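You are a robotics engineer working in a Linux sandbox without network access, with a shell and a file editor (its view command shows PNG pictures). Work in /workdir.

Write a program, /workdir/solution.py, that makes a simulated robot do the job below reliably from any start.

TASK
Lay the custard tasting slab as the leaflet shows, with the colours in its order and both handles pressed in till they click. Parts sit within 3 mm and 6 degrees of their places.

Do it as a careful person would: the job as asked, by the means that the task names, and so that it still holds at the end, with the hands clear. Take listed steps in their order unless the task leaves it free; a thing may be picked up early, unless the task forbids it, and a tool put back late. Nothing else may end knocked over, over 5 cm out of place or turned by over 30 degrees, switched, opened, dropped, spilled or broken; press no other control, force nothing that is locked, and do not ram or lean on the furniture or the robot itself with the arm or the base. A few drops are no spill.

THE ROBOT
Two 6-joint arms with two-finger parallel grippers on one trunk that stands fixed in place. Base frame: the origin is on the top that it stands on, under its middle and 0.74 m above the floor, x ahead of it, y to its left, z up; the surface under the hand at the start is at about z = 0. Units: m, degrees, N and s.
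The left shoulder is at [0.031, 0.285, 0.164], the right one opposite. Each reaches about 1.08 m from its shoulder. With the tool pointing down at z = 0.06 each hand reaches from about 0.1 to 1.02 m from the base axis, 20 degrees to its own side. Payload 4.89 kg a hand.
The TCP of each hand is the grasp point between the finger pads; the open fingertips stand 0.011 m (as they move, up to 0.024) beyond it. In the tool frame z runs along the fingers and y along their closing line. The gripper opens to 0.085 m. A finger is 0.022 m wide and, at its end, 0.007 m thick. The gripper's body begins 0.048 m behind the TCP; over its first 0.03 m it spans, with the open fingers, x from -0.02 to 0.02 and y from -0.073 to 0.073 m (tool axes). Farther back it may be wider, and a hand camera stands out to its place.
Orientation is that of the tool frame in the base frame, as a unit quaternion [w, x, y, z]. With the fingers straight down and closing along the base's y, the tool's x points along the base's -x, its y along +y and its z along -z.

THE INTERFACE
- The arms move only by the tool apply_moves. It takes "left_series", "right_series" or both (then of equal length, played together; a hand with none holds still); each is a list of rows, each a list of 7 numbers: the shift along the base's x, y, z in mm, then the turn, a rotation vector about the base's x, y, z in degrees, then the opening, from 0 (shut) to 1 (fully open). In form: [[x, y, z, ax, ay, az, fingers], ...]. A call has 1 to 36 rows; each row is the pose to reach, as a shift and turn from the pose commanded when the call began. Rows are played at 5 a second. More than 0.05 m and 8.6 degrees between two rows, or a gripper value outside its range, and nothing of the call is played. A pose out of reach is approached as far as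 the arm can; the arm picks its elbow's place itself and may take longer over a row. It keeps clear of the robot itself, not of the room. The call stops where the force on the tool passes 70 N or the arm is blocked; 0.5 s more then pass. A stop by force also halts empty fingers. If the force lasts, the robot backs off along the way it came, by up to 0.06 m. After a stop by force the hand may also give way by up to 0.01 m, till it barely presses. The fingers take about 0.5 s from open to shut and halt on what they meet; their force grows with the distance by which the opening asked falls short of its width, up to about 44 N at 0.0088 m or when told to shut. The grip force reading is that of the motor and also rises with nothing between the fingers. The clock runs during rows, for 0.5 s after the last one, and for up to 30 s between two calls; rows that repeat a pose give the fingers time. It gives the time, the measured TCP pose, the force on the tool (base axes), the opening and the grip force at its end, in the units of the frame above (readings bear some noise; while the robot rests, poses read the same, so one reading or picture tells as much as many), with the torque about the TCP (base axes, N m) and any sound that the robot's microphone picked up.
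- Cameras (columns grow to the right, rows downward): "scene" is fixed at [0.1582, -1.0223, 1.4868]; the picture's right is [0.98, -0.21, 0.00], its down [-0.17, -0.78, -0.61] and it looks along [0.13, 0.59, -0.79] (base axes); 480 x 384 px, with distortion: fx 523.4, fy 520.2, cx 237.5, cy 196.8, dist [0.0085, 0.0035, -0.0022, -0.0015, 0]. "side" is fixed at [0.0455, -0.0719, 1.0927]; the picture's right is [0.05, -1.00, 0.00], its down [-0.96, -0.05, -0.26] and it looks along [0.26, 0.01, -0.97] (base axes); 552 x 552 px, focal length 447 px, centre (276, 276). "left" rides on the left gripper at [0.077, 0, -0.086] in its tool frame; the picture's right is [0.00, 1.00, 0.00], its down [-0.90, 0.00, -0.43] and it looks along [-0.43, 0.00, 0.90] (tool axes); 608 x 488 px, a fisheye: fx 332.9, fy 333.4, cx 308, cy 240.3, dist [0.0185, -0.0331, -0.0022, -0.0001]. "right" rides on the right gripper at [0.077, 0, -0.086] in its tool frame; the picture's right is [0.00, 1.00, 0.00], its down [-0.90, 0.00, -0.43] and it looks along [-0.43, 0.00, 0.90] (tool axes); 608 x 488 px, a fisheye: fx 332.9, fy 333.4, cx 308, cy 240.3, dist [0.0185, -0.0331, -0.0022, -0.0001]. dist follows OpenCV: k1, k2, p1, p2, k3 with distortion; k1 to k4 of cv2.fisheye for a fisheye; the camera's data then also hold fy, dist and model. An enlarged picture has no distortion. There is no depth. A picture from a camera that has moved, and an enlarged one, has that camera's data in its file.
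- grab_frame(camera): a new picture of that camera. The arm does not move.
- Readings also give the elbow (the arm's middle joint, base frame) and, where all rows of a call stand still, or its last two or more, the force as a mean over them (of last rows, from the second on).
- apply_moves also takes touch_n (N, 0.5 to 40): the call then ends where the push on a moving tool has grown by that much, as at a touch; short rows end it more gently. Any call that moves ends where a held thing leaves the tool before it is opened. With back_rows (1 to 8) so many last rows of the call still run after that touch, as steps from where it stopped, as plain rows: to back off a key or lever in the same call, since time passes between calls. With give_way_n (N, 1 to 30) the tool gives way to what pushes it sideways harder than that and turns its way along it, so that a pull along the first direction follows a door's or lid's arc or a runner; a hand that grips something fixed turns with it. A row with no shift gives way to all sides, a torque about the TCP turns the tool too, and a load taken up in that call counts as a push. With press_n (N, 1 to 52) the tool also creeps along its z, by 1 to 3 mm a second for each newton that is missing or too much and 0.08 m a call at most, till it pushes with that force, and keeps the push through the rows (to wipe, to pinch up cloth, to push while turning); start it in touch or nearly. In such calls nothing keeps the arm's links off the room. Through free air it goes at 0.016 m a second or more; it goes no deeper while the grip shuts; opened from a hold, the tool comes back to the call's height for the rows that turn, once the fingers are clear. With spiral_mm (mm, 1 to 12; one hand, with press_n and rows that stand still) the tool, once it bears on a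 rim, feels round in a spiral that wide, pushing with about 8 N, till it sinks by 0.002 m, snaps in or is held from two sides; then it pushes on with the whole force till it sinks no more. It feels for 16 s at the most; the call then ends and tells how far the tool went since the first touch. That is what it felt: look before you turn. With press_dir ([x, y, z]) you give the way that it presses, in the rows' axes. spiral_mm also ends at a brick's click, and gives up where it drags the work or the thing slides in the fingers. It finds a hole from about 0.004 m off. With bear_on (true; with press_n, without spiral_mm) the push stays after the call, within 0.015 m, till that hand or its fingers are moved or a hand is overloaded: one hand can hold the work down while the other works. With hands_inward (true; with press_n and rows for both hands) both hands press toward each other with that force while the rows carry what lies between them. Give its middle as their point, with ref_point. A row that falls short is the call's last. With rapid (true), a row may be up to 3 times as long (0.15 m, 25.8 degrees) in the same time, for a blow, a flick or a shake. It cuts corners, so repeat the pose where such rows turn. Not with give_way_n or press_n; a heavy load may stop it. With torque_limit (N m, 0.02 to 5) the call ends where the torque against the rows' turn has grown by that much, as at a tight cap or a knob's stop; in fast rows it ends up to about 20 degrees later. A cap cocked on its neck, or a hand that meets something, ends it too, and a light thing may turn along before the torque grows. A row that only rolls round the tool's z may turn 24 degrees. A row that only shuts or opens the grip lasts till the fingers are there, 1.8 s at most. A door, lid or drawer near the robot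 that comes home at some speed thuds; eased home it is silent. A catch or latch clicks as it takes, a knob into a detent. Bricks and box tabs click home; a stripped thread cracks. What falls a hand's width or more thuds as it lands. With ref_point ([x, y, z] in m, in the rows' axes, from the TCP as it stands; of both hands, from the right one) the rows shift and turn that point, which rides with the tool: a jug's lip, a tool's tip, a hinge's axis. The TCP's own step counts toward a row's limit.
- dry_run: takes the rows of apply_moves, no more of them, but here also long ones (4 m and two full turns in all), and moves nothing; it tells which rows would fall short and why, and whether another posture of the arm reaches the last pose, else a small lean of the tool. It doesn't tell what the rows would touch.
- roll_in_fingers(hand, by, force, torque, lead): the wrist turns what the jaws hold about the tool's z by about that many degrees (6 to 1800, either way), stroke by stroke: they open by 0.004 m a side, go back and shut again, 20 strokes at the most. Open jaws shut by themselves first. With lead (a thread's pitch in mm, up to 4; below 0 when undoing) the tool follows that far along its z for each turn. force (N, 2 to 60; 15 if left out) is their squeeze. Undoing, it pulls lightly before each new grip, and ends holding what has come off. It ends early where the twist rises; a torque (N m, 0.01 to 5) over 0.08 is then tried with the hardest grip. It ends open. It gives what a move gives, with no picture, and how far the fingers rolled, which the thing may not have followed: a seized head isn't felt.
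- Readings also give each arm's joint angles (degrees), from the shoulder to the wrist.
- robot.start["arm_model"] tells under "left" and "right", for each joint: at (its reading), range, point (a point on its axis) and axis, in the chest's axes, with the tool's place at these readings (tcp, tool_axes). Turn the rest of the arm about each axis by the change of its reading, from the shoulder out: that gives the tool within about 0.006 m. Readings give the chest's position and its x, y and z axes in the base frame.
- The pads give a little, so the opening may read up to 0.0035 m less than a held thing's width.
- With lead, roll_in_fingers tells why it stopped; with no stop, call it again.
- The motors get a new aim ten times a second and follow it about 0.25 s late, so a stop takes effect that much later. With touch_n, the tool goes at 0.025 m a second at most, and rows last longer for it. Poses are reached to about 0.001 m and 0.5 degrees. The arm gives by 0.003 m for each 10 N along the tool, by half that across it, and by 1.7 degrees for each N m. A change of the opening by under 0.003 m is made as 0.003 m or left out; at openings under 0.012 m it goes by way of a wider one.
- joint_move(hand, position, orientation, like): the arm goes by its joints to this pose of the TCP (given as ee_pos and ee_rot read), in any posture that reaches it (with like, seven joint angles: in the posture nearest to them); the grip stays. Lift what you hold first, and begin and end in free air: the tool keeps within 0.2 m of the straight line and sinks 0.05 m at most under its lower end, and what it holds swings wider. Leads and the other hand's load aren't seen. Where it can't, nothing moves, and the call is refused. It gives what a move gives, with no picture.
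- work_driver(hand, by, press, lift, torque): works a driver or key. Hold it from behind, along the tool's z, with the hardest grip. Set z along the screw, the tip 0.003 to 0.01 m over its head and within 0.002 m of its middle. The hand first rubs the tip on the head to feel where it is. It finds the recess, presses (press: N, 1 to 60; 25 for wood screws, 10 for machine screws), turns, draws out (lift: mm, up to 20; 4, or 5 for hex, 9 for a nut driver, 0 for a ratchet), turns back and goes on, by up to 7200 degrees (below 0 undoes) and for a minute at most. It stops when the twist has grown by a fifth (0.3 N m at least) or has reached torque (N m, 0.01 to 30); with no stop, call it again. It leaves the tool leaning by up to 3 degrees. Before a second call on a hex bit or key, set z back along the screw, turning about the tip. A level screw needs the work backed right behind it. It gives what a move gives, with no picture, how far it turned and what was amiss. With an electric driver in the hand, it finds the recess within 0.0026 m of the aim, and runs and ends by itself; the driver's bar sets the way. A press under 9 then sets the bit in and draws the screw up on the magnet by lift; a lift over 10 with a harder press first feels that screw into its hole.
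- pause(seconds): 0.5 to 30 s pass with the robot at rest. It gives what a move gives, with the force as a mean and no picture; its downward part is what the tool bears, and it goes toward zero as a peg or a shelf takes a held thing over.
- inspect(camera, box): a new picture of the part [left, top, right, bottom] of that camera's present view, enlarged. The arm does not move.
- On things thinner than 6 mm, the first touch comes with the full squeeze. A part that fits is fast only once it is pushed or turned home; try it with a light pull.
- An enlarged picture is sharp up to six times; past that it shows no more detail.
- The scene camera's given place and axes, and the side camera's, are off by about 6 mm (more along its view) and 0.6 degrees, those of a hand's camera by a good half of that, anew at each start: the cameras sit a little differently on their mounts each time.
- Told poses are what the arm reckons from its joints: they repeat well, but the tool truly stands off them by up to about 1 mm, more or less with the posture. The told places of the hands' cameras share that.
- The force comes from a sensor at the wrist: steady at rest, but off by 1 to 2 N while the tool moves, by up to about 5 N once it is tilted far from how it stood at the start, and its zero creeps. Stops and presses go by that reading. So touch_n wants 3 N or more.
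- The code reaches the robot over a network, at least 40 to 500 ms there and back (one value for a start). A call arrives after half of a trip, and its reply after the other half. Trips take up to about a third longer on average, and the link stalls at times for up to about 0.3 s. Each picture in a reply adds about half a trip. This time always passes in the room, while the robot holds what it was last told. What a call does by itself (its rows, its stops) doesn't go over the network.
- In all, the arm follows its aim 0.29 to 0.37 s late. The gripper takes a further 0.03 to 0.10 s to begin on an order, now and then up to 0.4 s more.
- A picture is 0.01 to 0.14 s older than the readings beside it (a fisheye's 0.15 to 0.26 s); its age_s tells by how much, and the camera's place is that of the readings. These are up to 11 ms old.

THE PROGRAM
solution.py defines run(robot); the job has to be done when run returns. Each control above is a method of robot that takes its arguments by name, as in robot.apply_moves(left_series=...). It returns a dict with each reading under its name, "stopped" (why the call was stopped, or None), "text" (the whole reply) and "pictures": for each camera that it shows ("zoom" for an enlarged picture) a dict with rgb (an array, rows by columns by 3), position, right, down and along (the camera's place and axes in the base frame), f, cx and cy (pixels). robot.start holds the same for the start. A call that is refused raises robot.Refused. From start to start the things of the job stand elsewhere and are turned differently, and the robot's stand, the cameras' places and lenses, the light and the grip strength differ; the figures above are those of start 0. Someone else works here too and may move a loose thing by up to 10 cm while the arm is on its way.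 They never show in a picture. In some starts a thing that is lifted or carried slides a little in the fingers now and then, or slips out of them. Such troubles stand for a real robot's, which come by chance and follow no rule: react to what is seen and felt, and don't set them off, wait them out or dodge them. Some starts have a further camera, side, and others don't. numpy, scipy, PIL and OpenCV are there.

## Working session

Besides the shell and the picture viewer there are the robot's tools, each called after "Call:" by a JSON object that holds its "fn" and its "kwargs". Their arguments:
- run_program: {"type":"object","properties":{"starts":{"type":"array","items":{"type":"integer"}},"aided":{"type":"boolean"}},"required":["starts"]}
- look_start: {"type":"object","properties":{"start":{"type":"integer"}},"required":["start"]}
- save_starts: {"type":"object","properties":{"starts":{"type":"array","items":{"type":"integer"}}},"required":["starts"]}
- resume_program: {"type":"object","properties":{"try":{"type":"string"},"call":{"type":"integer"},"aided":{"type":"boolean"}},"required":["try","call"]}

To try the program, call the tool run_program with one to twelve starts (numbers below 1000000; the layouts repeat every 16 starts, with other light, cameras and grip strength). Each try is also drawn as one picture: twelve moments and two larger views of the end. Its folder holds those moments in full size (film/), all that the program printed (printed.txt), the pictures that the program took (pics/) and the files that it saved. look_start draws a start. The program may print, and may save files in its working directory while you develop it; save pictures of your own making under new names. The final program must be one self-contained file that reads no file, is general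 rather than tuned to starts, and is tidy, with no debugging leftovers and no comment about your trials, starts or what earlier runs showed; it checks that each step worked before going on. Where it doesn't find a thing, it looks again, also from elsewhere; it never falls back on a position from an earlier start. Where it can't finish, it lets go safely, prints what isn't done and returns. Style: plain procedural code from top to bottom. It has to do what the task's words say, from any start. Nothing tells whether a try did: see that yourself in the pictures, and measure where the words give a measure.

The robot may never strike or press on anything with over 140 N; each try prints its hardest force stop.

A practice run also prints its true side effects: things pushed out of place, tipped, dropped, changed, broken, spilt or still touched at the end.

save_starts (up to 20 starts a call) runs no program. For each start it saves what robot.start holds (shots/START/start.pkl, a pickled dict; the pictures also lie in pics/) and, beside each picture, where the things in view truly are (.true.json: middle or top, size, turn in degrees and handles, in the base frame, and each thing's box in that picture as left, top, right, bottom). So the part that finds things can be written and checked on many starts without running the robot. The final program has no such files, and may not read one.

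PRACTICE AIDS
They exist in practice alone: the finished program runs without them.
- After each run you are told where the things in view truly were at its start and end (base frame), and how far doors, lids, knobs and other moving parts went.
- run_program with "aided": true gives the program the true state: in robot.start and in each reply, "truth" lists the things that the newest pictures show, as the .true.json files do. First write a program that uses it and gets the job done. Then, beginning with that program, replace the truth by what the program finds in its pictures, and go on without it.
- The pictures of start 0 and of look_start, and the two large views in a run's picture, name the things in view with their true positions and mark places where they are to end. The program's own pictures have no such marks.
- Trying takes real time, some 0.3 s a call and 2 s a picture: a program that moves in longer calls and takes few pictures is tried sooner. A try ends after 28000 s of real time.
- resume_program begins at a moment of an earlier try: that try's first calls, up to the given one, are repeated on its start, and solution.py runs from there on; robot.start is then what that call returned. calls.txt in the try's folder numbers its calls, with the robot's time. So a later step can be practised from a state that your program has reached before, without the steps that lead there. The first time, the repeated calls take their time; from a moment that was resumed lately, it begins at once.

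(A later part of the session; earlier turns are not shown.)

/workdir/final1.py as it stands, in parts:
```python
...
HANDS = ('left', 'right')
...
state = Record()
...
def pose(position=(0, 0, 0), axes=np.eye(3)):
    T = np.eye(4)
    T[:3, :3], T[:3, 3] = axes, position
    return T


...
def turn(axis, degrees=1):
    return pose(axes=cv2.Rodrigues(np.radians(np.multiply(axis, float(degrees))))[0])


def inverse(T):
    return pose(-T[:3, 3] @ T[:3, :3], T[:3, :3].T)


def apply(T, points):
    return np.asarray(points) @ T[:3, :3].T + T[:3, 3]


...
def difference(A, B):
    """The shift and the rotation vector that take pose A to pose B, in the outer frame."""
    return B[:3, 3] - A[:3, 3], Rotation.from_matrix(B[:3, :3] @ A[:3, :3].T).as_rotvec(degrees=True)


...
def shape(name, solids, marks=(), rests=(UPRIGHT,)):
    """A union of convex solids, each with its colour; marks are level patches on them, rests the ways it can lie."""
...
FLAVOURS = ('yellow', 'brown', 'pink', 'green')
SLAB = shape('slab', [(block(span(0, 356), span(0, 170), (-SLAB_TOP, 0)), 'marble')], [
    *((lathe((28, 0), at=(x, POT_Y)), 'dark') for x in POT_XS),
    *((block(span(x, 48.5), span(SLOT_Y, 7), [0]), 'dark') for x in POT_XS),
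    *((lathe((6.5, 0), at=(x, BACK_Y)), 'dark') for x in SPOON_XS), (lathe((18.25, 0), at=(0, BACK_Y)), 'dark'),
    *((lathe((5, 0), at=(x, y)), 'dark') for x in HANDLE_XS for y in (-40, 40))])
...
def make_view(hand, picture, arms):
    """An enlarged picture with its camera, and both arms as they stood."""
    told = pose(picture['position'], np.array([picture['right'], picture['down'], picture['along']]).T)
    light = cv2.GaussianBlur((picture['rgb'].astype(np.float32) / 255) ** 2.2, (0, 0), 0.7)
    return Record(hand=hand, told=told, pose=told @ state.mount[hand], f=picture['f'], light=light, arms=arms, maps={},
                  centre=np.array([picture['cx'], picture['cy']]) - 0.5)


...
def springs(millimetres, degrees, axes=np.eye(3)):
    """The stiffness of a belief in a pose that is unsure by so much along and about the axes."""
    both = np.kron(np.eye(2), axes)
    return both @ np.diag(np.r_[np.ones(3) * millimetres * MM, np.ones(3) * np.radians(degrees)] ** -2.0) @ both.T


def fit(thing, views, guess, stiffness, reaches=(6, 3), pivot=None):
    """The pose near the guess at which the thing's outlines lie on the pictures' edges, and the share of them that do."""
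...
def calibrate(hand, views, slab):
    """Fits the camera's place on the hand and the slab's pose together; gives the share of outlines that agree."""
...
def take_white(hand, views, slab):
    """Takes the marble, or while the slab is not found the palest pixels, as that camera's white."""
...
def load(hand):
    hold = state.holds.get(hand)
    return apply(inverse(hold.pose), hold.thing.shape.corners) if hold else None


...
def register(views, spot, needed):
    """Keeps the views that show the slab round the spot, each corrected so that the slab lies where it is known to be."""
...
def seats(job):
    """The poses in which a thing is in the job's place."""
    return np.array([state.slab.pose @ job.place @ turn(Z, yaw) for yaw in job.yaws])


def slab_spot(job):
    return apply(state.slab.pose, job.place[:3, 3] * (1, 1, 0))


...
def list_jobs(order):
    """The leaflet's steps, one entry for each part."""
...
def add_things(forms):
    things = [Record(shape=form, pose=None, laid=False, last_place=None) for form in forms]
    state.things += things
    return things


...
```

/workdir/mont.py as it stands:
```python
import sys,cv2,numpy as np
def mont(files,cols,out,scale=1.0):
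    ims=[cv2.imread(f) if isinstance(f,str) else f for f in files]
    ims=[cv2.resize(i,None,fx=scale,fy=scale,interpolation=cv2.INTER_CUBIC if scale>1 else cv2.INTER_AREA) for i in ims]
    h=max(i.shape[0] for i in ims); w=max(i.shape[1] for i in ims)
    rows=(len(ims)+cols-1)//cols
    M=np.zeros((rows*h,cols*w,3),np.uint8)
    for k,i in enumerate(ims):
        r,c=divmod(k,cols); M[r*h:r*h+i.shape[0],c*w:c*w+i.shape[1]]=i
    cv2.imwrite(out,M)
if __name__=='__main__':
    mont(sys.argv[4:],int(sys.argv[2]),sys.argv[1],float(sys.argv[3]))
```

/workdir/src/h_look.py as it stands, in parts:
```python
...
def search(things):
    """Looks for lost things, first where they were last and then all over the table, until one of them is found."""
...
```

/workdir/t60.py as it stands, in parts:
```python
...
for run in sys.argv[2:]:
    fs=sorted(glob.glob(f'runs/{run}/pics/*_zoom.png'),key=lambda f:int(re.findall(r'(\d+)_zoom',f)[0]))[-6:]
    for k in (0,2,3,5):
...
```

View /workdir/v/m.png

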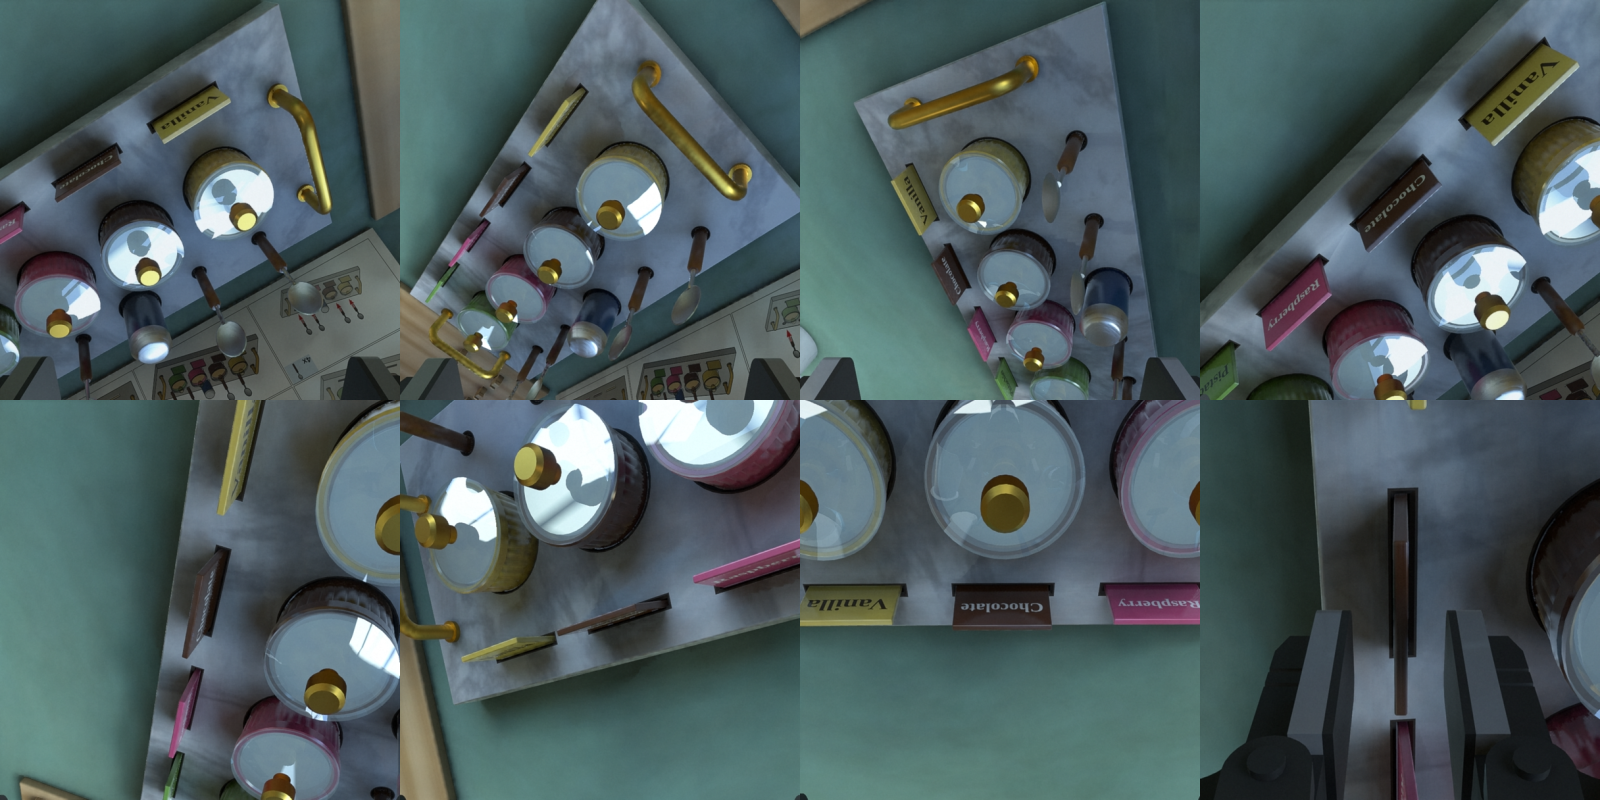

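```bash
cd /workdir; cp final1.py solution.py; cat src/c_models.py; cat base.py | head -50; cat runs/027_start147/pics/692_zoom.json; ls runs/027_start147/pics | grep png | head -30 | tr '\n' ' '; grep -n "^def \|^[A-Z_]* = " src/e_search.py src/g_motion.py src/f_room.py src/b_kin.py
```

```text
# ---------------------------------------------------------------- the shapes of the things, drawn in millimetres
# A part's frame has the axes that the slab has once the part is in place: x to the right, y to the back, z up.

UPRIGHT = np.eye(4)


def lathe(*profile, at=(0, 0), sides=32):
    a = np.arange(sides) * 2 * np.pi / sides
    return np.vstack([np.c_[at[0] + r * np.cos(a), at[1] + r * np.sin(a), np.full(sides, z)] for r, z in profile])


def span(middle, size):
    return middle - size / 2, middle + size / 2


def surface(vertices):
    """Points all over a convex solid, and the normals there."""
    hull = ConvexHull(vertices)
    faces = vertices[hull.simplices]
    areas = np.linalg.norm(np.cross(faces[:, 1] - faces[:, 0], faces[:, 2] - faces[:, 0]), axis=1)
    chosen = rng.choice(len(faces), int(hull.area / MM ** 2), p=areas / areas.sum())
    return np.einsum('nk,nkd->nd', rng.dirichlet([1, 1, 1], len(chosen)), faces[chosen]), hull.equations[chosen, :3]


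def thinned(points, spacing):
    return points[np.unique(np.round(points / spacing), axis=0, return_index=True)[1]]


def shape(name, solids, marks=(), rests=(UPRIGHT,)):
    """A union of convex solids, each with its colour; marks are level patches on them, rests the ways it can lie."""
    pieces = [(vertices * MM, colour) for vertices, colour in [*solids, *marks]]
    planes = [np.unique(ConvexHull(vertices).equations.round(7), axis=0) for vertices, _ in pieces[:len(solids)]]
    points, normals = zip(*(surface(vertices) for vertices, _ in pieces[:len(solids)]))
    skin = thinned(np.vstack([vertices for vertices, _ in pieces] + list(points)), (12 if name in ('leaflet', 'post') else 3) * MM)
    colours = np.repeat([colour for _, colour in solids], [len(some) for some in points]).astype(object)
    points, normals = np.vstack(points), np.vstack(normals)
    for sides in planes:
        colours[((points + normals * MM / 2) @ sides[:, :3].T + sides[:, 3] < 0).all(1)] = None
    for vertices, colour in pieces[len(solids):]:
        sides = ConvexHull(vertices[:, :2]).equations
        colours[(np.abs(points[:, 2] - vertices[0, 2]) < MM / 2) & (points[:, :2] @ sides[:, :2].T + sides[:, 2] < 0).all(1)] = colour
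    chosen = {colour: rng.choice(np.flatnonzero(colours == colour), 60 + int(np.sum(colours == colour) / 500))
              for colour in dict.fromkeys(c for _, c in pieces if c != 'fixture')}
    corners = np.vstack([vertices for vertices, _ in pieces])
    middle = (corners.min(0) + corners.max(0)) / 2
    return Record(name=name, kind=name.split()[-1], pieces=pieces, planes=np.vstack(planes), firsts=np.cumsum([0] + [len(p) for p in planes[:-1]]),
                  skin=skin, corners=thinned(corners[ConvexHull(corners).vertices], 3 * MM),
                  middle=middle, radius=np.linalg.norm(corners - middle, axis=1).max(), rests=rests,
                  loose=name not in ('slab', 'board', 'leaflet', 'post'),
                  probes={colour: (points[some], normals[some]) for colour, some in chosen.items()})


def handle_shape():
    circle = lathe((4.5, 0), sides=12)
    rings = [np.c_[circle[:, 0], 28 + (12 + circle[:, 1]) * np.sin(a), -12 + (12 + circle[:, 1]) * np.cos(a)]
             for a in np.linspace(0, np.pi / 2, 5)]
    half = [np.vstack(pair) for pair in zip(rings, rings[1:])]
    half += [lathe(*profile, at=(0, 40), sides=12) for profile in
             (((4.5, -12), (4.5, -32)), ((6.6, -32), (6.6, -36)), ((3, -36), (3, -44.5), (1.5, -47.5)))]
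    flip = np.array([1, -1, 1])
    solids = [np.vstack([rings[0], rings[0] * flip]), *half, *(v * flip for v in half)]
    return shape('handle', [(v, 'gold') for v in solids], rests=(turn(Y, 90), UPRIGHT))


def spoon_shape():
    bowl = lathe((1, -1.2), (1, -0.6), (0.8, 0.7), (0.5, 2), (0.15, 2.7), sides=24)[:, [0, 2, 1]] * (10.5, 1, 15.1) + (0, 0, 40.9)
    return shape('spoon', [(lathe((3.4, -54.5), (4.4, -53.5), (4.4, 4.9), (3, 7.3), sides=16), 'brown'),
                           (lathe((1.6, 7.3), (1.6, 27.5), sides=8), 'steel'), (bowl, 'steel')], rests=(turn(X, -90), UPRIGHT))


SLAB_TOP, BOARD_TOP = 22, 9
POT_XS, POT_Y, SLOT_Y, BACK_Y = (-105, -35, 35, 105), -4, -64, 58
SPOON_XS, HANDLE_XS = (-115, -58, 58, 115), (-162, 162)
FLAVOURS = ('yellow', 'brown', 'pink', 'green')

SLAB = shape('slab', [(block(span(0, 356), span(0, 170), (-SLAB_TOP, 0)), 'marble')], [
    *((lathe((28, 0), at=(x, POT_Y)), 'dark') for x in POT_XS),
    *((block(span(x, 48.5), span(SLOT_Y, 7), [0]), 'dark') for x in POT_XS),
    *((lathe((6.5, 0), at=(x, BACK_Y)), 'dark') for x in SPOON_XS), (lathe((18.25, 0), at=(0, BACK_Y)), 'dark'),
    *((lathe((5, 0), at=(x, y)), 'dark') for x in HANDLE_XS for y in (-40, 40))])
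HANDLE, SPOON = handle_shape(), spoon_shape()
POTS = {c: shape(c + ' pot', [(lathe((23.1, 0), (25.5, 1.9), (27, 35)), c), (lathe((27.3, 33.5), (28.05, 35), (28.05, 36)), c)],
                 [(lathe((24.5, 36)), 'custard')], (UPRIGHT, turn(X, 86), turn(X, 180))) for c in FLAVOURS}
TAGS = {c: shape(c + ' tag', [(block(span(0, 43.6), span(0, 3), (0.4, 35.6)), c)], rests=(UPRIGHT, turn(X, 90))) for c in FLAVOURS}
LID = shape('lid', [(lathe((8, 20), (8, 28.3), (6.2, 30)), 'gold'), (lathe((4.6, 13), (4.6, 20), sides=16), 'gold'),
                    (lathe((23.5, 0), (28, 7), (28, 8.4), (15, 13)), 'glass')], rests=(UPRIGHT, turn(X, 135)))
SHAKER = shape('shaker', [(lathe((15.7, 0), (15.7, 48)), 'blue'), (lathe((16.3, 48), (16.3, 55.6), (12.5, 61.2)), 'steel')],
               rests=(UPRIGHT, turn(X, 90)))

PLANK = (block(span(0, 235), span(0, 320), (0, BOARD_TOP)), 'wood')
HOLDERS = list(itertools.product((40, 90), (-140, -60)))
BOARDS = {'left': shape('board', [PLANK]), 'right': shape('board', [
    PLANK, *((lathe((8.3, BOARD_TOP), (8.3, 21), at=at, sides=12), 'fixture') for at in HOLDERS),
    *((block(span(x, 36), span(y + side, 5), (BOARD_TOP, 17)), 'fixture')
      for x in (-90, -25) for y in (-135, -75) for side in (-4.5, 4.5)),
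    *((block(span(x + side, 5), span(y, 8), (BOARD_TOP, 26)), 'fixture')
      for x in (-79.5, -26.5, 26.5, 79.5) for y in (42.5, 101) for side in (-7, 7))])}
SHEET = shift(z=5.5) @ turn(X, 60)
LEAFLET = shape('leaflet', [(apply(SHEET, block(span(0, 422), (0, 301), (-2, 0))), 'paper')])

POST = shape('post', [(lathe((76, 0), (76, 60), (62, 100), (62, 225), sides=20), 'dark')])
import numpy as np, cv2, time, pickle
from scipy.spatial.transform import Rotation as Rot

S = {}
def quat(q): return Rot.from_quat([q[1],q[2],q[3],q[0]])
DOWN = Rot.from_matrix(np.diag([-1.,1,-1]))
def down(yaw=0,pitch=0,roll=0):
    return Rot.from_euler('z',yaw,degrees=True)*Rot.from_euler('y',-pitch,degrees=True)*Rot.from_euler('x',roll,degrees=True)*DOWN
def init(robot):
    S['robot']=robot; S['r']=robot.start; S['g']={h:min(1,robot.start[h+'_grip_width']/0.085) for h in('left','right')}
def pose(h): return np.array(S['r'][h+'_ee_pos']),quat(S['r'][h+'_ee_rot'])
def go(h,p=None,R=None,g=None,step=0.04,rstep=8,hold=1,**kw):
    p0,R0=pose(h)
    p=p0 if p is None else np.array(p,float); R=R0 if R is None else R; g=S['g'][h] if g is None else g
    rv=(R*R0.inv()).as_rotvec(degrees=True); d=p-p0
    n=int(max(1,np.ceil(np.linalg.norm(d)/step),np.ceil(np.linalg.norm(rv)/rstep)))
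    rows=[[*(d*1000*k/n),*(rv*k/n),g] for k in range(1,n+1)]
    rows+= [rows[-1]]*hold
    r=S['robot'].apply_moves(**{h+'_series':[[float(x) for x in w] for w in rows]},**kw)
    S['r']=r; S['g'][h]=g
    if r['stopped']: print('stopped',r['stopped'])
    for l in r['text'].split('\n'):
        if ':' not in l or 'reach' in l or 'sound' in l or 'heard' in l: print(l)
    return r
CAM=np.array([0.077,0,-0.086]); ALONG=np.array([-0.4308,0,0.9024])
def lookpose(T,d,yaw=0,tilt=0,roll=0):
    R=down(yaw,tilt-25.5,roll)
    return np.array(T)-R.apply(ALONG)*d-R.apply(CAM),R
def look(h,T,d,yaw=0,tilt=0,roll=0,half=52,centre=(308,240)):
    p,R=lookpose(T,d,yaw,tilt,roll)
    go(h,p,R,hold=2)
    return zoom(h,centre,half)
def zoom(h,c,half):
    return S['robot'].inspect(camera=h,box=[int(c[0]-half),int(c[1]-half),int(c[0]+half),int(c[1]+half)])['pictures']['zoom']
def grab(h): return S['robot'].grab_frame(camera=h)['pictures'][h]
def camat(h,c,yaw=0,pitch=0,roll=0):
    R=down(yaw,pitch,roll); go(h,np.array(c)-R.apply(CAM),R,hold=2)
{"position": [0.3253, 0.1693, 0.1638], "right": [0.9965, 0.0008, 0.0833], "down": [-0.0344, -0.9074, 0.4188], "along": [0.0759, -0.4202, -0.9043], "f": 912.7, "cx": 300.8, "cy": 217.4, "age_s": 0.162}000_left.png 000_right.png 000_scene.png 000_side.png 005_zoom.png 008_zoom.png 011_zoom.png 013_zoom.png 016_zoom.png 019_zoom.png 021_zoom.png 025_zoom.png 028_zoom.png 031_zoom.png 034_zoom.png 037_zoom.png 040_zoom.png 046_zoom.png 049_zoom.png 051_zoom.png 053_zoom.png 056_zoom.png 059_zoom.png 061_zoom.png 066_zoom.png 078_zoom.png 079_zoom.png 092_zoom.png 093_zoom.png 105_zoom.png src/e_search.py:6:MIXES = np.float32([[0.5, 0, -0.5], [0.64, -1, 0.36], [0, 1, 0]])
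src/e_search.py:7:TINTS = {'wood': ((0.54, 0.04, -1.0), (0.13, 0.045, 0.65)), 'table': ((-0.06, -0.37, -0.85), (0.12, 0.07, 0.65)),
src/e_search.py:14:LOOK_ALIKE = ({'gold', 'custard'}, {'gold', 'yellow'}, {'marble', 'steel', 'glass'}, {'paper', 'steel', 'glass'},
src/e_search.py:16:EASILY_MISTAKEN = {'spoon': [turn(Z, degrees) for degrees in (-35, 35, -70, 70, 180)], 'tag': [turn(Y, 90)],
src/e_search.py:19:UNSEEN = 0.18
src/e_search.py:20:ON_TABLE = springs((20, 20, 0.5), (0.1, 0.1, 10))
src/e_search.py:23:def colour_map(view, colour):
src/e_search.py:36:def painted(view, solids):
src/e_search.py:45:def colour_clues(view, thing):
src/e_search.py:74:def colour_score(form, views, clues, poses):
src/e_search.py:92:def random_turns(spreads, count):
src/e_search.py:96:def lowest(form, poses):
src/e_search.py:100:def coloured_spots(views, clues, heights):
src/e_search.py:113:def random_poses(form, views, clues, rest, count):
src/e_search.py:127:def oddness(form, poses, rest):
src/e_search.py:134:def best_distinct(form, poses, scores, count, spacing):
src/e_search.py:146:def likely_poses(form, views, clues, rests, count):
src/e_search.py:167:def sightings(thing, views, T):
src/e_search.py:174:def clashes(form, T):
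src/e_search.py:180:def print_upward(views, T):
src/e_search.py:193:def buried(thing, T):
src/e_search.py:204:def find(things, views, least_support=0.7):
src/e_search.py:229:def take_white(hand, views, slab):
src/e_search.py:244:def table_edge(views, starts, outward):
src/e_search.py:252:def find_leaflet(leaflet, view):
src/e_search.py:265:def read_order(view, leaflet):
src/g_motion.py:6:def tool(hand):
src/g_motion.py:11:def opening(hand):
src/g_motion.py:15:def load(hand):
src/g_motion.py:20:def present(hand, loaded=True):
src/g_motion.py:27:def has_hold(hand, width):
src/g_motion.py:31:def send(hand, moves, **options):
src/g_motion.py:48:def play(hand, poses, **options):
src/g_motion.py:62:def glide(hand, T, step=0.02, **options):
src/g_motion.py:70:def approach(hand, T):
src/g_motion.py:76:def settle(hand, T):
src/g_motion.py:83:def set_fingers(hand, gap):
src/g_motion.py:88:def travel(hand, T):
src/g_motion.py:106:def is_parked(hand):
src/g_motion.py:110:def park(hand):
src/g_motion.py:115:def make_room(hand, poses):
src/g_motion.py:124:def withdraw(hand):
src/f_room.py:6:PARKED = np.array([15, -25, 65, 40, 90, 0])
src/f_room.py:7:TABLE_SPOTS = block(np.arange(0.14, 0.6, 0.02), np.arange(-0.42, 0.56, 0.02), [0])
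src/f_room.py:8:TRUNK = np.linspace((0.01, 0, 0.03), (-0.2, 0, 0.9), 25)
src/f_room.py:11:def surroundings(left_out=None):
src/f_room.py:20:def above(points, height):
src/f_room.py:24:def underside(T, boxes):
src/f_room.py:29:def risen(T, boxes):
src/f_room.py:34:def hand_room(points, T, boxes, enough=0.02):
src/f_room.py:43:def arm_room(arm, points):
src/f_room.py:53:def hands_apart(A, a_boxes, B, b_boxes):
src/f_room.py:58:def arms_apart(a, b):
src/f_room.py:65:def rows_through(hand, corners):
src/f_room.py:78:def route(first, last, other, gap, load, tries=80):
src/b_kin.py:5:JOINT_LOW = np.array([-160, -85, 10, -55, 20, -168])
src/b_kin.py:6:JOINT_HIGH = np.array([160, 100, 157, 260, 160, 168])
src/b_kin.py:7:FULL_GAP = 0.085
src/b_kin.py:8:LINK_RADIUS = 0.07
src/b_kin.py:9:DOWN = turn(Y, 180)
src/b_kin.py:10:CAMERA = shift(0.077, 0, -0.086) @ turn(Y, -25.5) @ turn(Z, 90)
src/b_kin.py:14:def shoulder(hand):
src/b_kin.py:18:def arm_plane(hand, swing):
src/b_kin.py:24:def forward(hand, joints):
src/b_kin.py:35:def solve(hand, T):
src/b_kin.py:56:def fingertip(gap):
src/b_kin.py:62:def gripper(gap):
src/b_kin.py:73:def stance(hand, joints, gap, load=None):
src/b_kin.py:82:def reach(hand, T, gap, load=None):
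src/b_kin.py:89:def box_points(T, boxes, lattice=CORNERS):
src/b_kin.py:95:def box_distances(points, T, boxes):
```

```bash
cd /workdir; cat > t61.py <<'EOF'
import sys,glob,re,json,cv2,numpy as np
exec(open('final1.py').read())
run_='runs/027_start147'
def pic(n):
    d=json.load(open(f'{run_}/pics/{n:03d}_zoom.json')); d['rgb']=cv2.imread(f'{run_}/pics/{n:03d}_zoom.png')[:,:,::-1]; return d
ns=sorted(int(re.findall(r'(\d+)_zoom',f)[0]) for f in glob.glob(f'{run_}/pics/*_zoom.png'))
from mont import mont
spot=np.array([0.339,0.093,0.035])
ims=[]
for n in ns:
    if n<300: continue
    d=pic(n); T=pose(d['position'],np.array([d['right'],d['down'],d['along']]).T)
    l=apply(inverse(T),spot); u=l[:2]/l[2]*d['f']+(d['cx'],d['cy']); h,w=d['rgb'].shape[:2]
    if l[2]>0 and 20<u[0]<w-20 and 20<u[1]<h-20:
        r=int(0.04/l[2]*d['f']); im=cv2.getRectSubPix(np.ascontiguousarray(d['rgb'][:,:,::-1]),(2*r,2*r),tuple(map(float,u)))
        im=np.uint8((cv2.resize(im,(200,200))/255)**0.6*255); cv2.putText(im,str(n),(2,14),0,.5,(0,0,255),1); ims.append(im)
print(len(ims)); mont(ims,8,'v/m.png')
EOF
OMP_NUM_THREADS=1 python t61.py; cat src/g_motion.py; cat src/i_plan.py | head -130
```

```text
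38


# ---------------------------------------------------------------- moving the arms
# state.holds tells for each hand that holds a thing how it does so: its pose is that of the tool in the thing's frame.

def tool(hand):
    w, x, y, z = state.reply[hand + '_ee_rot']
    return pose(state.reply[hand + '_ee_pos'], Rotation.from_quat([x, y, z, w]).as_matrix())


def opening(hand):
    return round(state.reply[hand + '_grip_width'], 4)


def load(hand):
    hold = state.holds.get(hand)
    return apply(inverse(hold.pose), hold.thing.shape.corners) if hold else None


def present(hand, loaded=True):
    joints = solve(hand, tool(hand))
    if joints is None:
        joints = np.delete(state.reply[hand + '_joint angles'], 2)
    return stance(hand, joints, opening(hand), load(hand) if loaded else None)


def has_hold(hand, width):
    return max(state.gaps[hand] + 1.3 * MM, width - min(width / 4 + MM, 5 * MM)) < opening(hand) < width + 3 * MM


def send(hand, moves, **options):
    """Plays shifts and turns as one call, and keeps track of what the hands hold."""
    rows = [[*map(float, offset / MM), *map(float, rotation), state.gaps[hand] / FULL_GAP] for offset, rotation in moves]
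    try:
        state.reply = state.robot.apply_moves(**{hand + '_series': rows}, **options)
    except state.robot.Refused as refusal:
        raise Mishap(f'a move was refused: {refusal}') from None
    dev_reply(hand, rows, options)  # dev
    state.clicks += 'snap' in state.reply['text'] or 'click' in state.reply['text']
    for holder, hold in list(state.holds.items()):
        hold.thing.pose = tool(holder) @ inverse(hold.pose)
        if not has_hold(holder, hold.width):
            del state.holds[holder]
            lose(hold.thing)
            raise Mishap(f'the {hold.thing.shape.name} slipped out')


def play(hand, poses, **options):
    """Moves the tool through the poses, and tells whether a touch ended the move."""
    while poses:
        moves = list(itertools.takewhile(lambda move: np.linalg.norm(move[1]) < 150, (difference(tool(hand), T) for T in poses[:36])))
        send(hand, moves, **options)
        if state.reply['stopped'] and 'touch_n' in options:
            return True
        offset, rotation = difference(tool(hand), poses[len(moves) - 1])
        if state.reply['stopped'] or np.linalg.norm(offset) > 0.012 or np.linalg.norm(rotation) > 4:
            raise Mishap(f'the {hand} arm did not get through: {state.reply["stopped"] or "it fell short"}')
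        poses = poses[len(moves):]
    return False


def glide(hand, T, step=0.02, **options):
    """Moves the tool along a straight line, and tells whether a touch ended the move."""
    start = tool(hand)
    offset, rotation = difference(start, T)
    count = int(max(np.linalg.norm(offset) / step, np.linalg.norm(rotation) / 4)) + 1
    return play(hand, [displaced(start, offset * k / count, rotation * k / count) for k in range(1, count + 1)], **options)


def approach(hand, T):
    """Moves the tool slowly along a line that ought to be free."""
    if glide(hand, T, 0.006, touch_n=6) and np.linalg.norm(difference(tool(hand), T)[0]) > 2 * MM:
        raise Mishap(f'the {hand} hand touched something on its way')


def settle(hand, T):
    for _ in range(3):
        offset, rotation = difference(tool(hand), T)
        if np.linalg.norm(offset) > 0.35 * MM or np.linalg.norm(rotation) > 0.3:
            glide(hand, T)


def set_fingers(hand, gap):
    state.gaps[hand] = gap
    send(hand, [(np.zeros(3), np.zeros(3))])


def travel(hand, T):
    """Takes the tool to a pose through free air, with an empty hand wide open; the other arm gives way if it must."""
    gap = opening(hand) if hand in state.holds else FULL_GAP
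    last = reach(hand, T, gap, load(hand))
    if last is None:
        raise Mishap(f'the {hand} arm cannot reach its goal')
    first = stance(hand, present(hand).joints, gap, load(hand))
    poses = route(first, last, present(OTHER[hand]), gap, load(hand))
    if poses is None and OTHER[hand] not in state.holds and not is_parked(OTHER[hand]) and np.abs(last.joints - PARKED).max() > 1:
        park(OTHER[hand])
        poses = route(first, last, present(OTHER[hand]), gap, load(hand))
    if poses is None:
        raise Mishap(f'the {hand} arm finds no free way')
    if hand not in state.holds:
        state.gaps[hand] = FULL_GAP
    play(hand, poses + [T, T])


def is_parked(hand):
    return np.abs(present(hand).joints - PARKED).max() < 2


def park(hand):
    if not is_parked(hand):
        travel(hand, forward(hand, PARKED)[0])


def make_room(hand, poses):
    """Parks the other arm if it is near where this one is about to work, or would be shut in by it."""
    other = present(OTHER[hand])
    retreat = [stance(other.hand, joints, FULL_GAP) for joints in np.linspace(other.joints, PARKED, 6)[:-1]]
    arms = filter(None, [reach(hand, T, FULL_GAP, load(hand)) for T in poses])
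    if any(arms_apart(arm, other) < 0.03 for arm in arms for other in retreat):
        park(OTHER[hand])


def withdraw(hand):
    """Brings a hand out from among the things: an empty one along its fingers first, then upward."""
    if hand not in state.holds:
        glide(hand, tool(hand) @ shift(z=-BACK_OFF), 0.012)
        glide(hand, risen(tool(hand), gripper(FULL_GAP)))
    else:
        glide(hand, risen(tool(hand), present(hand).boxes), 0.012)


# ---------------------------------------------------------------- choosing grips
# Every choice has a cost; one that cannot be done is None.

HANDING_OVER, PUTTING_ASIDE = 2.5, 8
ALL_ROUND, SLANTS, PLUMB = range(0, 360, 15), range(-45, 46, 15), (0,)


def leaning(poses):
    """The cost of the tool's tilt; a tilt along the closing line counts more."""
    tilt, roll = np.degrees([np.arccos(np.clip(-poses[..., 2, 2], -1, 1)), np.arcsin(np.clip(np.abs(poses[..., 2, 1]), 0, 1))])
    return np.where((tilt < 63) & (roll < 33), (tilt / 45) ** 2 + (roll / 25) ** 2, np.inf)


def grips(thing, poses):
    """The grips on a thing that keep the hand upright enough when the thing has one of these poses."""
    found, kind = [], thing.shape.kind

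    def pinch(point, width, depths, leans, cost=0, axes=UPRIGHT, rolls=None, rod=False, final=True, shallow=False):
        # The fingertips reach so deep beyond the point; the hand rolls about the axes' z and leans away from it.
        # A shallow grip is deepened by touch; one that is not final cannot set the thing in its place.
        point, up = np.multiply(point, MM), (poses[0] @ axes)[2]
        leanings = np.array([turn(Y, lean) @ DOWN for lean in leans])
        for roll in rolls or np.add(ALL_ROUND, np.degrees(np.arctan2(up[1], up[0]))):
            base = pose(point) @ axes @ turn(Z, roll)
            if leans in (ALL_ROUND, PLUMB):
                base = base @ turn(Y, np.degrees(np.arctan2(*(poses[0] @ base)[2, [0, 2]])))
            tools = base @ leanings
            for G, (rank, depth) in itertools.product(tools[np.isfinite(leaning(poses[:, None] @ tools).min(0))], enumerate(depths)):
                found.append(Record(pose=G @ shift(z=depth * MM - fingertip(width * MM)), point=point, width=width * MM,
                                    rod=axes[:3, 2] * (rod and abs(G[:3, 2] @ axes[:3, 2]) < 0.64), final=final and not shallow,
                                    cost=cost + 0.2 * rank + 1.4 * shallow, shallow=shallow, fits=None))

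    if kind == 'pot':
        pinch((0, 0, 30), 56.2, [15], SLANTS)
        pinch((0, 0, 12), 52.5, [10], range(60, 301, 15), 1, final=False)
    elif kind == 'lid':
        pinch((0, 0, 24.5), 16, [7, 4], SLANTS)
        pinch((0, 0, 24.5), 16, [7, 4], (-90, -75, -60, 60, 75, 90), 0.5, final=False)
        pinch((0, 0, 7.5), 56, [5, 2], ALL_ROUND, 1, final=False)
    elif kind == 'shaker':
        for z in (44, 30, 16):
            pinch((0, 0, z), 32.6, [12, 7], ALL_ROUND, (44 - z) / 150)
        pinch((0, 0, 30.6), 61.2, [10, 4], ALL_ROUND, 2, turn(X, 90), (0, 180), final=False)
    elif kind == 'tag':
        for x in (0, -13, 13):
            pinch((x, 0, 28), 3, [9, 4], SLANTS, abs(x) / 25, rolls=(0, 180))
            pinch((x, 0, 10), 3, [8, 3], range(60, 301, 15), 0.5, rolls=(0, 180), final=False)
        for off, (depths, shallow) in itertools.product(range(-20, 21, 2), (([7, 3], False), ([0.5, -0.5], True))):
            for point, width, rolls in (((off, 0, 18), 35.2, (0, 180)), ((0, 0, 18 + 0.8 * off), 43.6, (90, 270))):
                pinch(point, width, depths, (0, 180), 1 + abs(off) / 30, turn(X, 90), rolls, final=False, shallow=shallow)
    elif kind == 'spoon':
        for z in (2, 0, -6, -12, -18, -22, -26, -32, -38, -44, -50):
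            pinch((0, 0, z), 8.8, [6, 3], ALL_ROUND, abs(z + 12) / 100 + 0.3 * (z > 0), rod=True, final=z > -30)
        for z in np.arange(-52, 3, 1.5):
            pinch((0, 0, z), 8.8, [1.5, 0], PLUMB, abs(z + 12) / 100, rod=True, shallow=True)
    else:
        for slant in (0, -10, 10, -20, 20, -30, 30):
            depths = (np.array([9, 6, 4.2, 3.2]) - 11 * np.sin(np.radians(abs(slant)))) / np.cos(np.radians(slant))
            for y in (0, -10, 10, -19, 19):
                pinch((0, y, 0), 9, depths, (90 + slant, 270 + slant), abs(y) / 60, turn(X, 90), rod=True, final=abs(y) <= 10)
            for y in (-40, 40):
                pinch((0, y, -20), 9, depths, (90 + slant, 270 + slant), 1, rod=True, final=False)
        for y in (-40, 40):
            pinch((0, y, -34), 13.2, [8, 4], ALL_ROUND, 2, final=False)
    return found


def openings(grip):
    return [max(grip.width + spare, 13 * MM) for spare in (16 * MM, 8 * MM, 5 * MM)]


def fits(grip, thing):
    """Whether only the pads meet the thing."""
    if grip.fits is None:
        grip.fits = all(box_distances(thing.shape.skin, grip.pose, gripper(gap)).min() > 0.2 * MM
                        for gap in (grip.width + 3 * MM, *openings(grip)))
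    return grip.fits


def cheapest(choices, least_costs, evaluate, enough=20):
    """Nearly the best of the choices, which are evaluated in the order of a cost that each has at least."""
    found = []
    for index in np.argsort(least_costs):
        if least_costs[index] >= min((choice.cost for choice in found), default=np.inf) - 0.15 or len(found) == enough:
            break
        found += filter(None, [evaluate(choices[index])])
    return min(found, key=lambda choice: choice.cost, default=None)


def stretch(hand, position):
    return (np.linalg.norm(position - shoulder(hand)) / 0.9) ** 2


def access(hand, T, grip, scene):
    """The cost of working the fingers at a pose among the things, and how wide to open them."""
    key = hand, grip.width, tuple(T[:3].round(4).ravel())
    if key in scene.known:
        return scene.known[key]
    scene.known[key], arms = None, []
    backed = T @ shift(z=-BACK_OFF)
    for A in (T, backed, risen(backed, gripper(FULL_GAP)), shift(z=TRANSIT) @ T):
        arms.append(reach(hand, A, openings(grip)[0]))
        if arms[-1] is None or np.abs(arms[-1].joints - arms[0].joints).max() > 50 or arm_room(arms[-1], scene.points) < 0:
            return None
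    if hand_room(scene.near, T, gripper(grip.width), MM) < 0.1 * MM:
        return None
    room, gap = max((min(hand_room(scene.near, T @ shift(z=-2 * MM), gripper(gap), 0.008), (gap - grip.width) / 2) + gap / 50, gap)
                    for gap in openings(grip))
    room -= gap / 50
    if room < 1.5 * MM or any(hand_room(scene.points, arm.pose, arm.boxes, 0.01) < 4 * MM for arm in arms[1:]):
        return None
    apart = min(arms_apart(arm, stance(OTHER[hand], PARKED, FULL_GAP)) for arm in arms[::2])
    if apart < 3 * MM:
        return None
    margin = min(np.minimum(arm.joints - JOINT_LOW, JOINT_HIGH - arm.joints).min() for arm in arms)
    cost = leaning(T) + stretch(hand, T[:3, 3]) + (2 * MM / room) ** 2 + 1 / (1 + margin) + 2 * MM / apart + (arms[0].joints[5] / 400) ** 2
    scene.known[key] = Record(cost=cost, gap=gap)
    return scene.known[key]


def scene_round(position, thing):
    points = surroundings(thing)
    return Record(points=above(points, 0.03), near=points[np.linalg.norm(points - position, axis=1) < 0.2], known={})


def seats(job):
    """The poses in which a thing is in the job's place."""
    return np.array([state.slab.pose @ job.place @ turn(Z, yaw) for yaw in job.yaws])
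```

View /workdir/v/m.png

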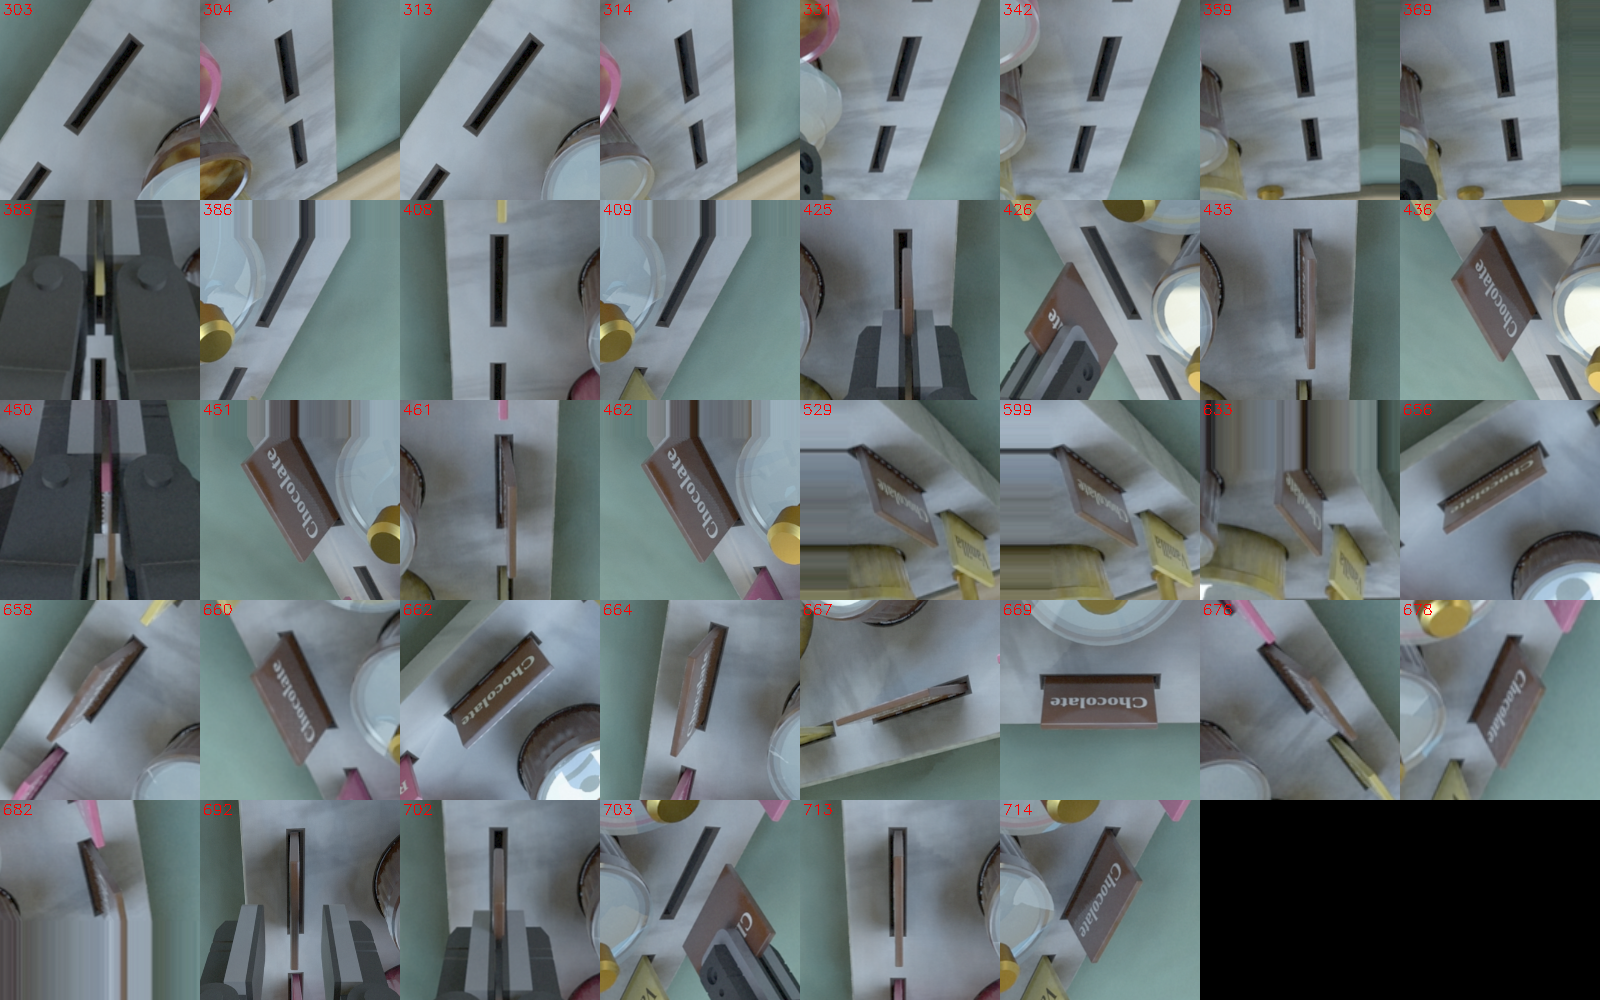

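```bash
cd /workdir; cat > t62.py <<'EOF'
import sys,glob,re,json,cv2,numpy as np
exec(open('final1.py').read())
run_='runs/027_start147'
np.set_printoptions(precision=2,suppress=True)
def pic(n):
    d=json.load(open(f'{run_}/pics/{n:03d}_zoom.json')); d['rgb']=cv2.imread(f'{run_}/pics/{n:03d}_zoom.png')[:,:,::-1]; return d
vars(state).update(things=[],holds={},white={},calibrated=set(),mount={h:np.eye(4) for h in HANDS})
slab,=add_things([SLAB]); state.slab=slab
V=lambda h,ns:[make_view(h,pic(n),{}) for n in ns]
for h,ns in (('right',(8,11,13,16)),('left',(34,37,40,46))):
    slab.pose=pose((0.403,0.058,0.022))@turn(Z,-90)
    views=V(h,ns); take_white(h,views,slab)
    for _ in range(2): s=calibrate(h,views,slab)
    take_white(h,views,slab); print(h,s,slab.pose[:3,3]*1000,difference(np.eye(4),state.mount[h]))
jobs=list_jobs(FLAVOURS)
for j in jobs[:10]:
    j.thing,=add_things([j.shape]); j.thing.pose=seats(j)[0]
job=jobs[11]; job.thing,=add_things([job.shape]); seat=seats(job)[0]; job.thing.pose=seat; spot=slab_spot(job)
def best_hand(n):
    return max(HANDS,key=lambda h:(lambda v:(lambda r:r[1]-np.linalg.norm(apply(r[0]@inverse(slab.pose),spot)-spot)*20)(fit(slab,v,slab.pose,springs(2,0.25),(3,),apply(inverse(slab.pose),spot))))(V(h,[n])))
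for ns in ((435,436),(656,658,660),(662,664,667,669),(713,714)):
    views=register([V(best_hand(n),[n])[0] for n in ns],spot,1); print(ns,[v.hand for v in views])
    for lean in (0,6,-6,12,-12):
        T,s=fit(job.thing,views,seat@turn(X,lean),springs(1.5,(3,3,8)),(4,2))
        T,s2=fit(job.thing,views,T,springs(1.5,(3,3,8)),(2,))
        L=inverse(seat)@T
        print('  ',lean,round(s,3),round(s2,3),(apply(L,job.shape.middle)-job.shape.middle)*1000,difference(np.eye(4),L)[1])
EOF
OMP_NUM_THREADS=1 python t62.py; sed -n 1,40p runs/027_start147/calls.txt | tr '\n' ';'
```

```text
right 0.9616352201257862 [402.27  58.49  23.4 ] (array([-0.  ,  0.  ,  0.01]), array([0.27, 0.17, 0.29]))
left 0.9500984898227183 [402.11  58.7   22.05] (array([0.  , 0.  , 0.01]), array([ 0.27, -0.18, -0.2 ]))
(435, 436) ['left', 'left']
   0 0.921 0.941 [-0.5  -1.58  0.02] [ 4.48 -0.01  0.03]
   6 0.944 0.936 [-0.52 -1.55 -0.01] [4.63 0.18 0.  ]
   -6 0.598 0.651 [-2.77  0.87  2.87] [ 2.37  0.75 -1.29]
   12 0.952 0.944 [-0.53 -1.53  0.  ] [ 4.72  0.14 -0.01]
   -12 0.312 0.331 [-0.9   2.49  0.53] [-10.86  -2.83   8.45]
(656, 658, 660) ['left', 'left', 'left']
   0 0.939 0.971 [ 0.06 -1.56 -0.42] [ 5.63 -0.15 -0.05]
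   6 0.972 0.963 [ 0.03 -1.55 -0.42] [ 5.68 -0.03 -0.03]
   -6 0.419 0.486 [-2.07 -1.39  1.79] [ -5.57   1.56 -10.11]
   12 0.971 0.972 [ 0.02 -1.49 -0.41] [ 5.9  -0.01 -0.01]
   -12 0.382 0.41 [ 0.87  0.56 -0.09] [-10.08   1.8   -2.44]
(662, 664, 667, 669) ['left', 'left', 'left', 'left']
   0 0.931 0.944 [-0.59 -1.31  0.26] [ 4.89 -0.01 -0.24]
   6 0.94 0.944 [-0.59 -1.3   0.26] [ 4.93 -0.01 -0.25]
   -6 0.471 0.421 [-0.27  1.34 -0.02] [-9.37  1.92 -0.98]
   12 0.731 0.92 [-0.61 -0.93  0.18] [ 6.37  0.55 -0.65]
   -12 0.414 0.439 [-0.25  1.07 -1.3 ] [-9.82  1.63 -0.88]
(713, 714) ['left', 'right']
   0 0.975 0.975 [-0.11  0.33  0.25] [0.01 0.24 0.39]
   6 0.969 0.968 [-0.11  0.34  0.18] [0.29 0.   0.6 ]
   -6 0.974 0.975 [-0.12  0.32  0.25] [-0.05  0.25  0.38]
   12 0.787 0.972 [-0.11  0.36  0.22] [0.17 0.02 0.44]
   -12 0.772 0.974 [-0.19  0.21  0.26] [-0.44  0.36  0.32]
1 4.2 s apply_moves;2 7.9 s apply_moves;3 11.8 s apply_moves;4 12.0 s inspect;5 16.2 s apply_moves;6 16.4 s inspect;7 21.3 s apply_moves;8 21.5 s inspect;9 26.0 s apply_moves;10 26.2 s inspect;11 30.8 s apply_moves;12 31.0 s inspect;13 35.9 s apply_moves;14 36.1 s inspect;15 40.2 s apply_moves;16 40.4 s inspect;17 46.1 s apply_moves;18 48.9 s apply_moves;19 49.0 s inspect;20 52.5 s apply_moves;21 52.7 s inspect;22 58.1 s apply_moves;23 58.4 s inspect;24 72.6 s apply_moves;25 72.8 s inspect;26 78.1 s apply_moves;27 78.4 s inspect;28 83.2 s apply_moves;29 83.4 s inspect;30 89.1 s apply_moves;31 90.6 s apply_moves;32 95.3 s apply_moves;33 95.5 s inspect;34 100.9 s apply_moves;35 101.1 s inspect;36 103.0 s apply_moves;37 103.2 s inspect;38 106.0 s apply_moves;39 106.3 s inspect;40 109.7 s apply_moves;
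```

```bash
cd /workdir; python - <<'EOF'
import glob,re,collections,numpy as np
D=collections.defaultdict(list)
for f in glob.glob('runs/019_*/log.txt')+glob.glob('runs/02[12]_start*/log.txt'):
    for l in open(f):
        m=re.search(r'verify (.*?) \((.*?)\) (\S+) (\S+) mm',l)
        if m: D[m[1].split()[-1]].append((max(map(float,m[2].split())),float(m[3])*1000,float(m[4])))
for k,v in D.items():
    v=np.array(v); print(k,len(v),'support low',np.sort(v[:,0])[:6],'mm',np.sort(v[:,1])[-6:],'deg',np.sort(v[:,2])[-8:])
EOF
```

```text
handle 142 support low [0.964 0.965 0.966 0.966 0.97  0.971] mm [0.8 0.8 0.8 0.9 1.  1. ] deg [0.844 0.85  0.855 0.93  0.978 1.    1.1   1.3  ]
pot 142 support low [0.808 0.82  0.845 0.846 0.847 0.874] mm [0.8 0.8 0.8 0.9 0.9 0.9] deg [0.678 0.679 0.719 0.791 0.88  0.947 0.957 1.6  ]
lid 280 support low [0.829 0.848 0.851 0.858 0.858 0.862] mm [1.5 1.6 1.6 1.8 2.  2.2] deg [1.8 1.8 2.1 2.1 2.2 3.2 3.5 3.6]
tag 284 support low [0.709 0.736 0.776 0.781 0.793 0.807] mm [1.2 1.3 1.3 1.4 1.4 1.6] deg [2.9 3.  3.8 4.  4.  4.2 5.1 5.8]
shaker 70 support low [0.769 0.817 0.828 0.844 0.845 0.86 ] mm [1.3 1.3 1.3 1.5 1.6 1.7] deg [1.5 1.5 1.6 1.6 1.7 2.6 2.6 3.2]
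spoon 386 support low [0.562 0.662 0.715 0.831 0.861 0.894] mm [1.6 1.7 1.8 1.8 2.1 2.1] deg [ 16.7  19.4  19.6  26.5  26.8  32.   33.2 178.7]
```

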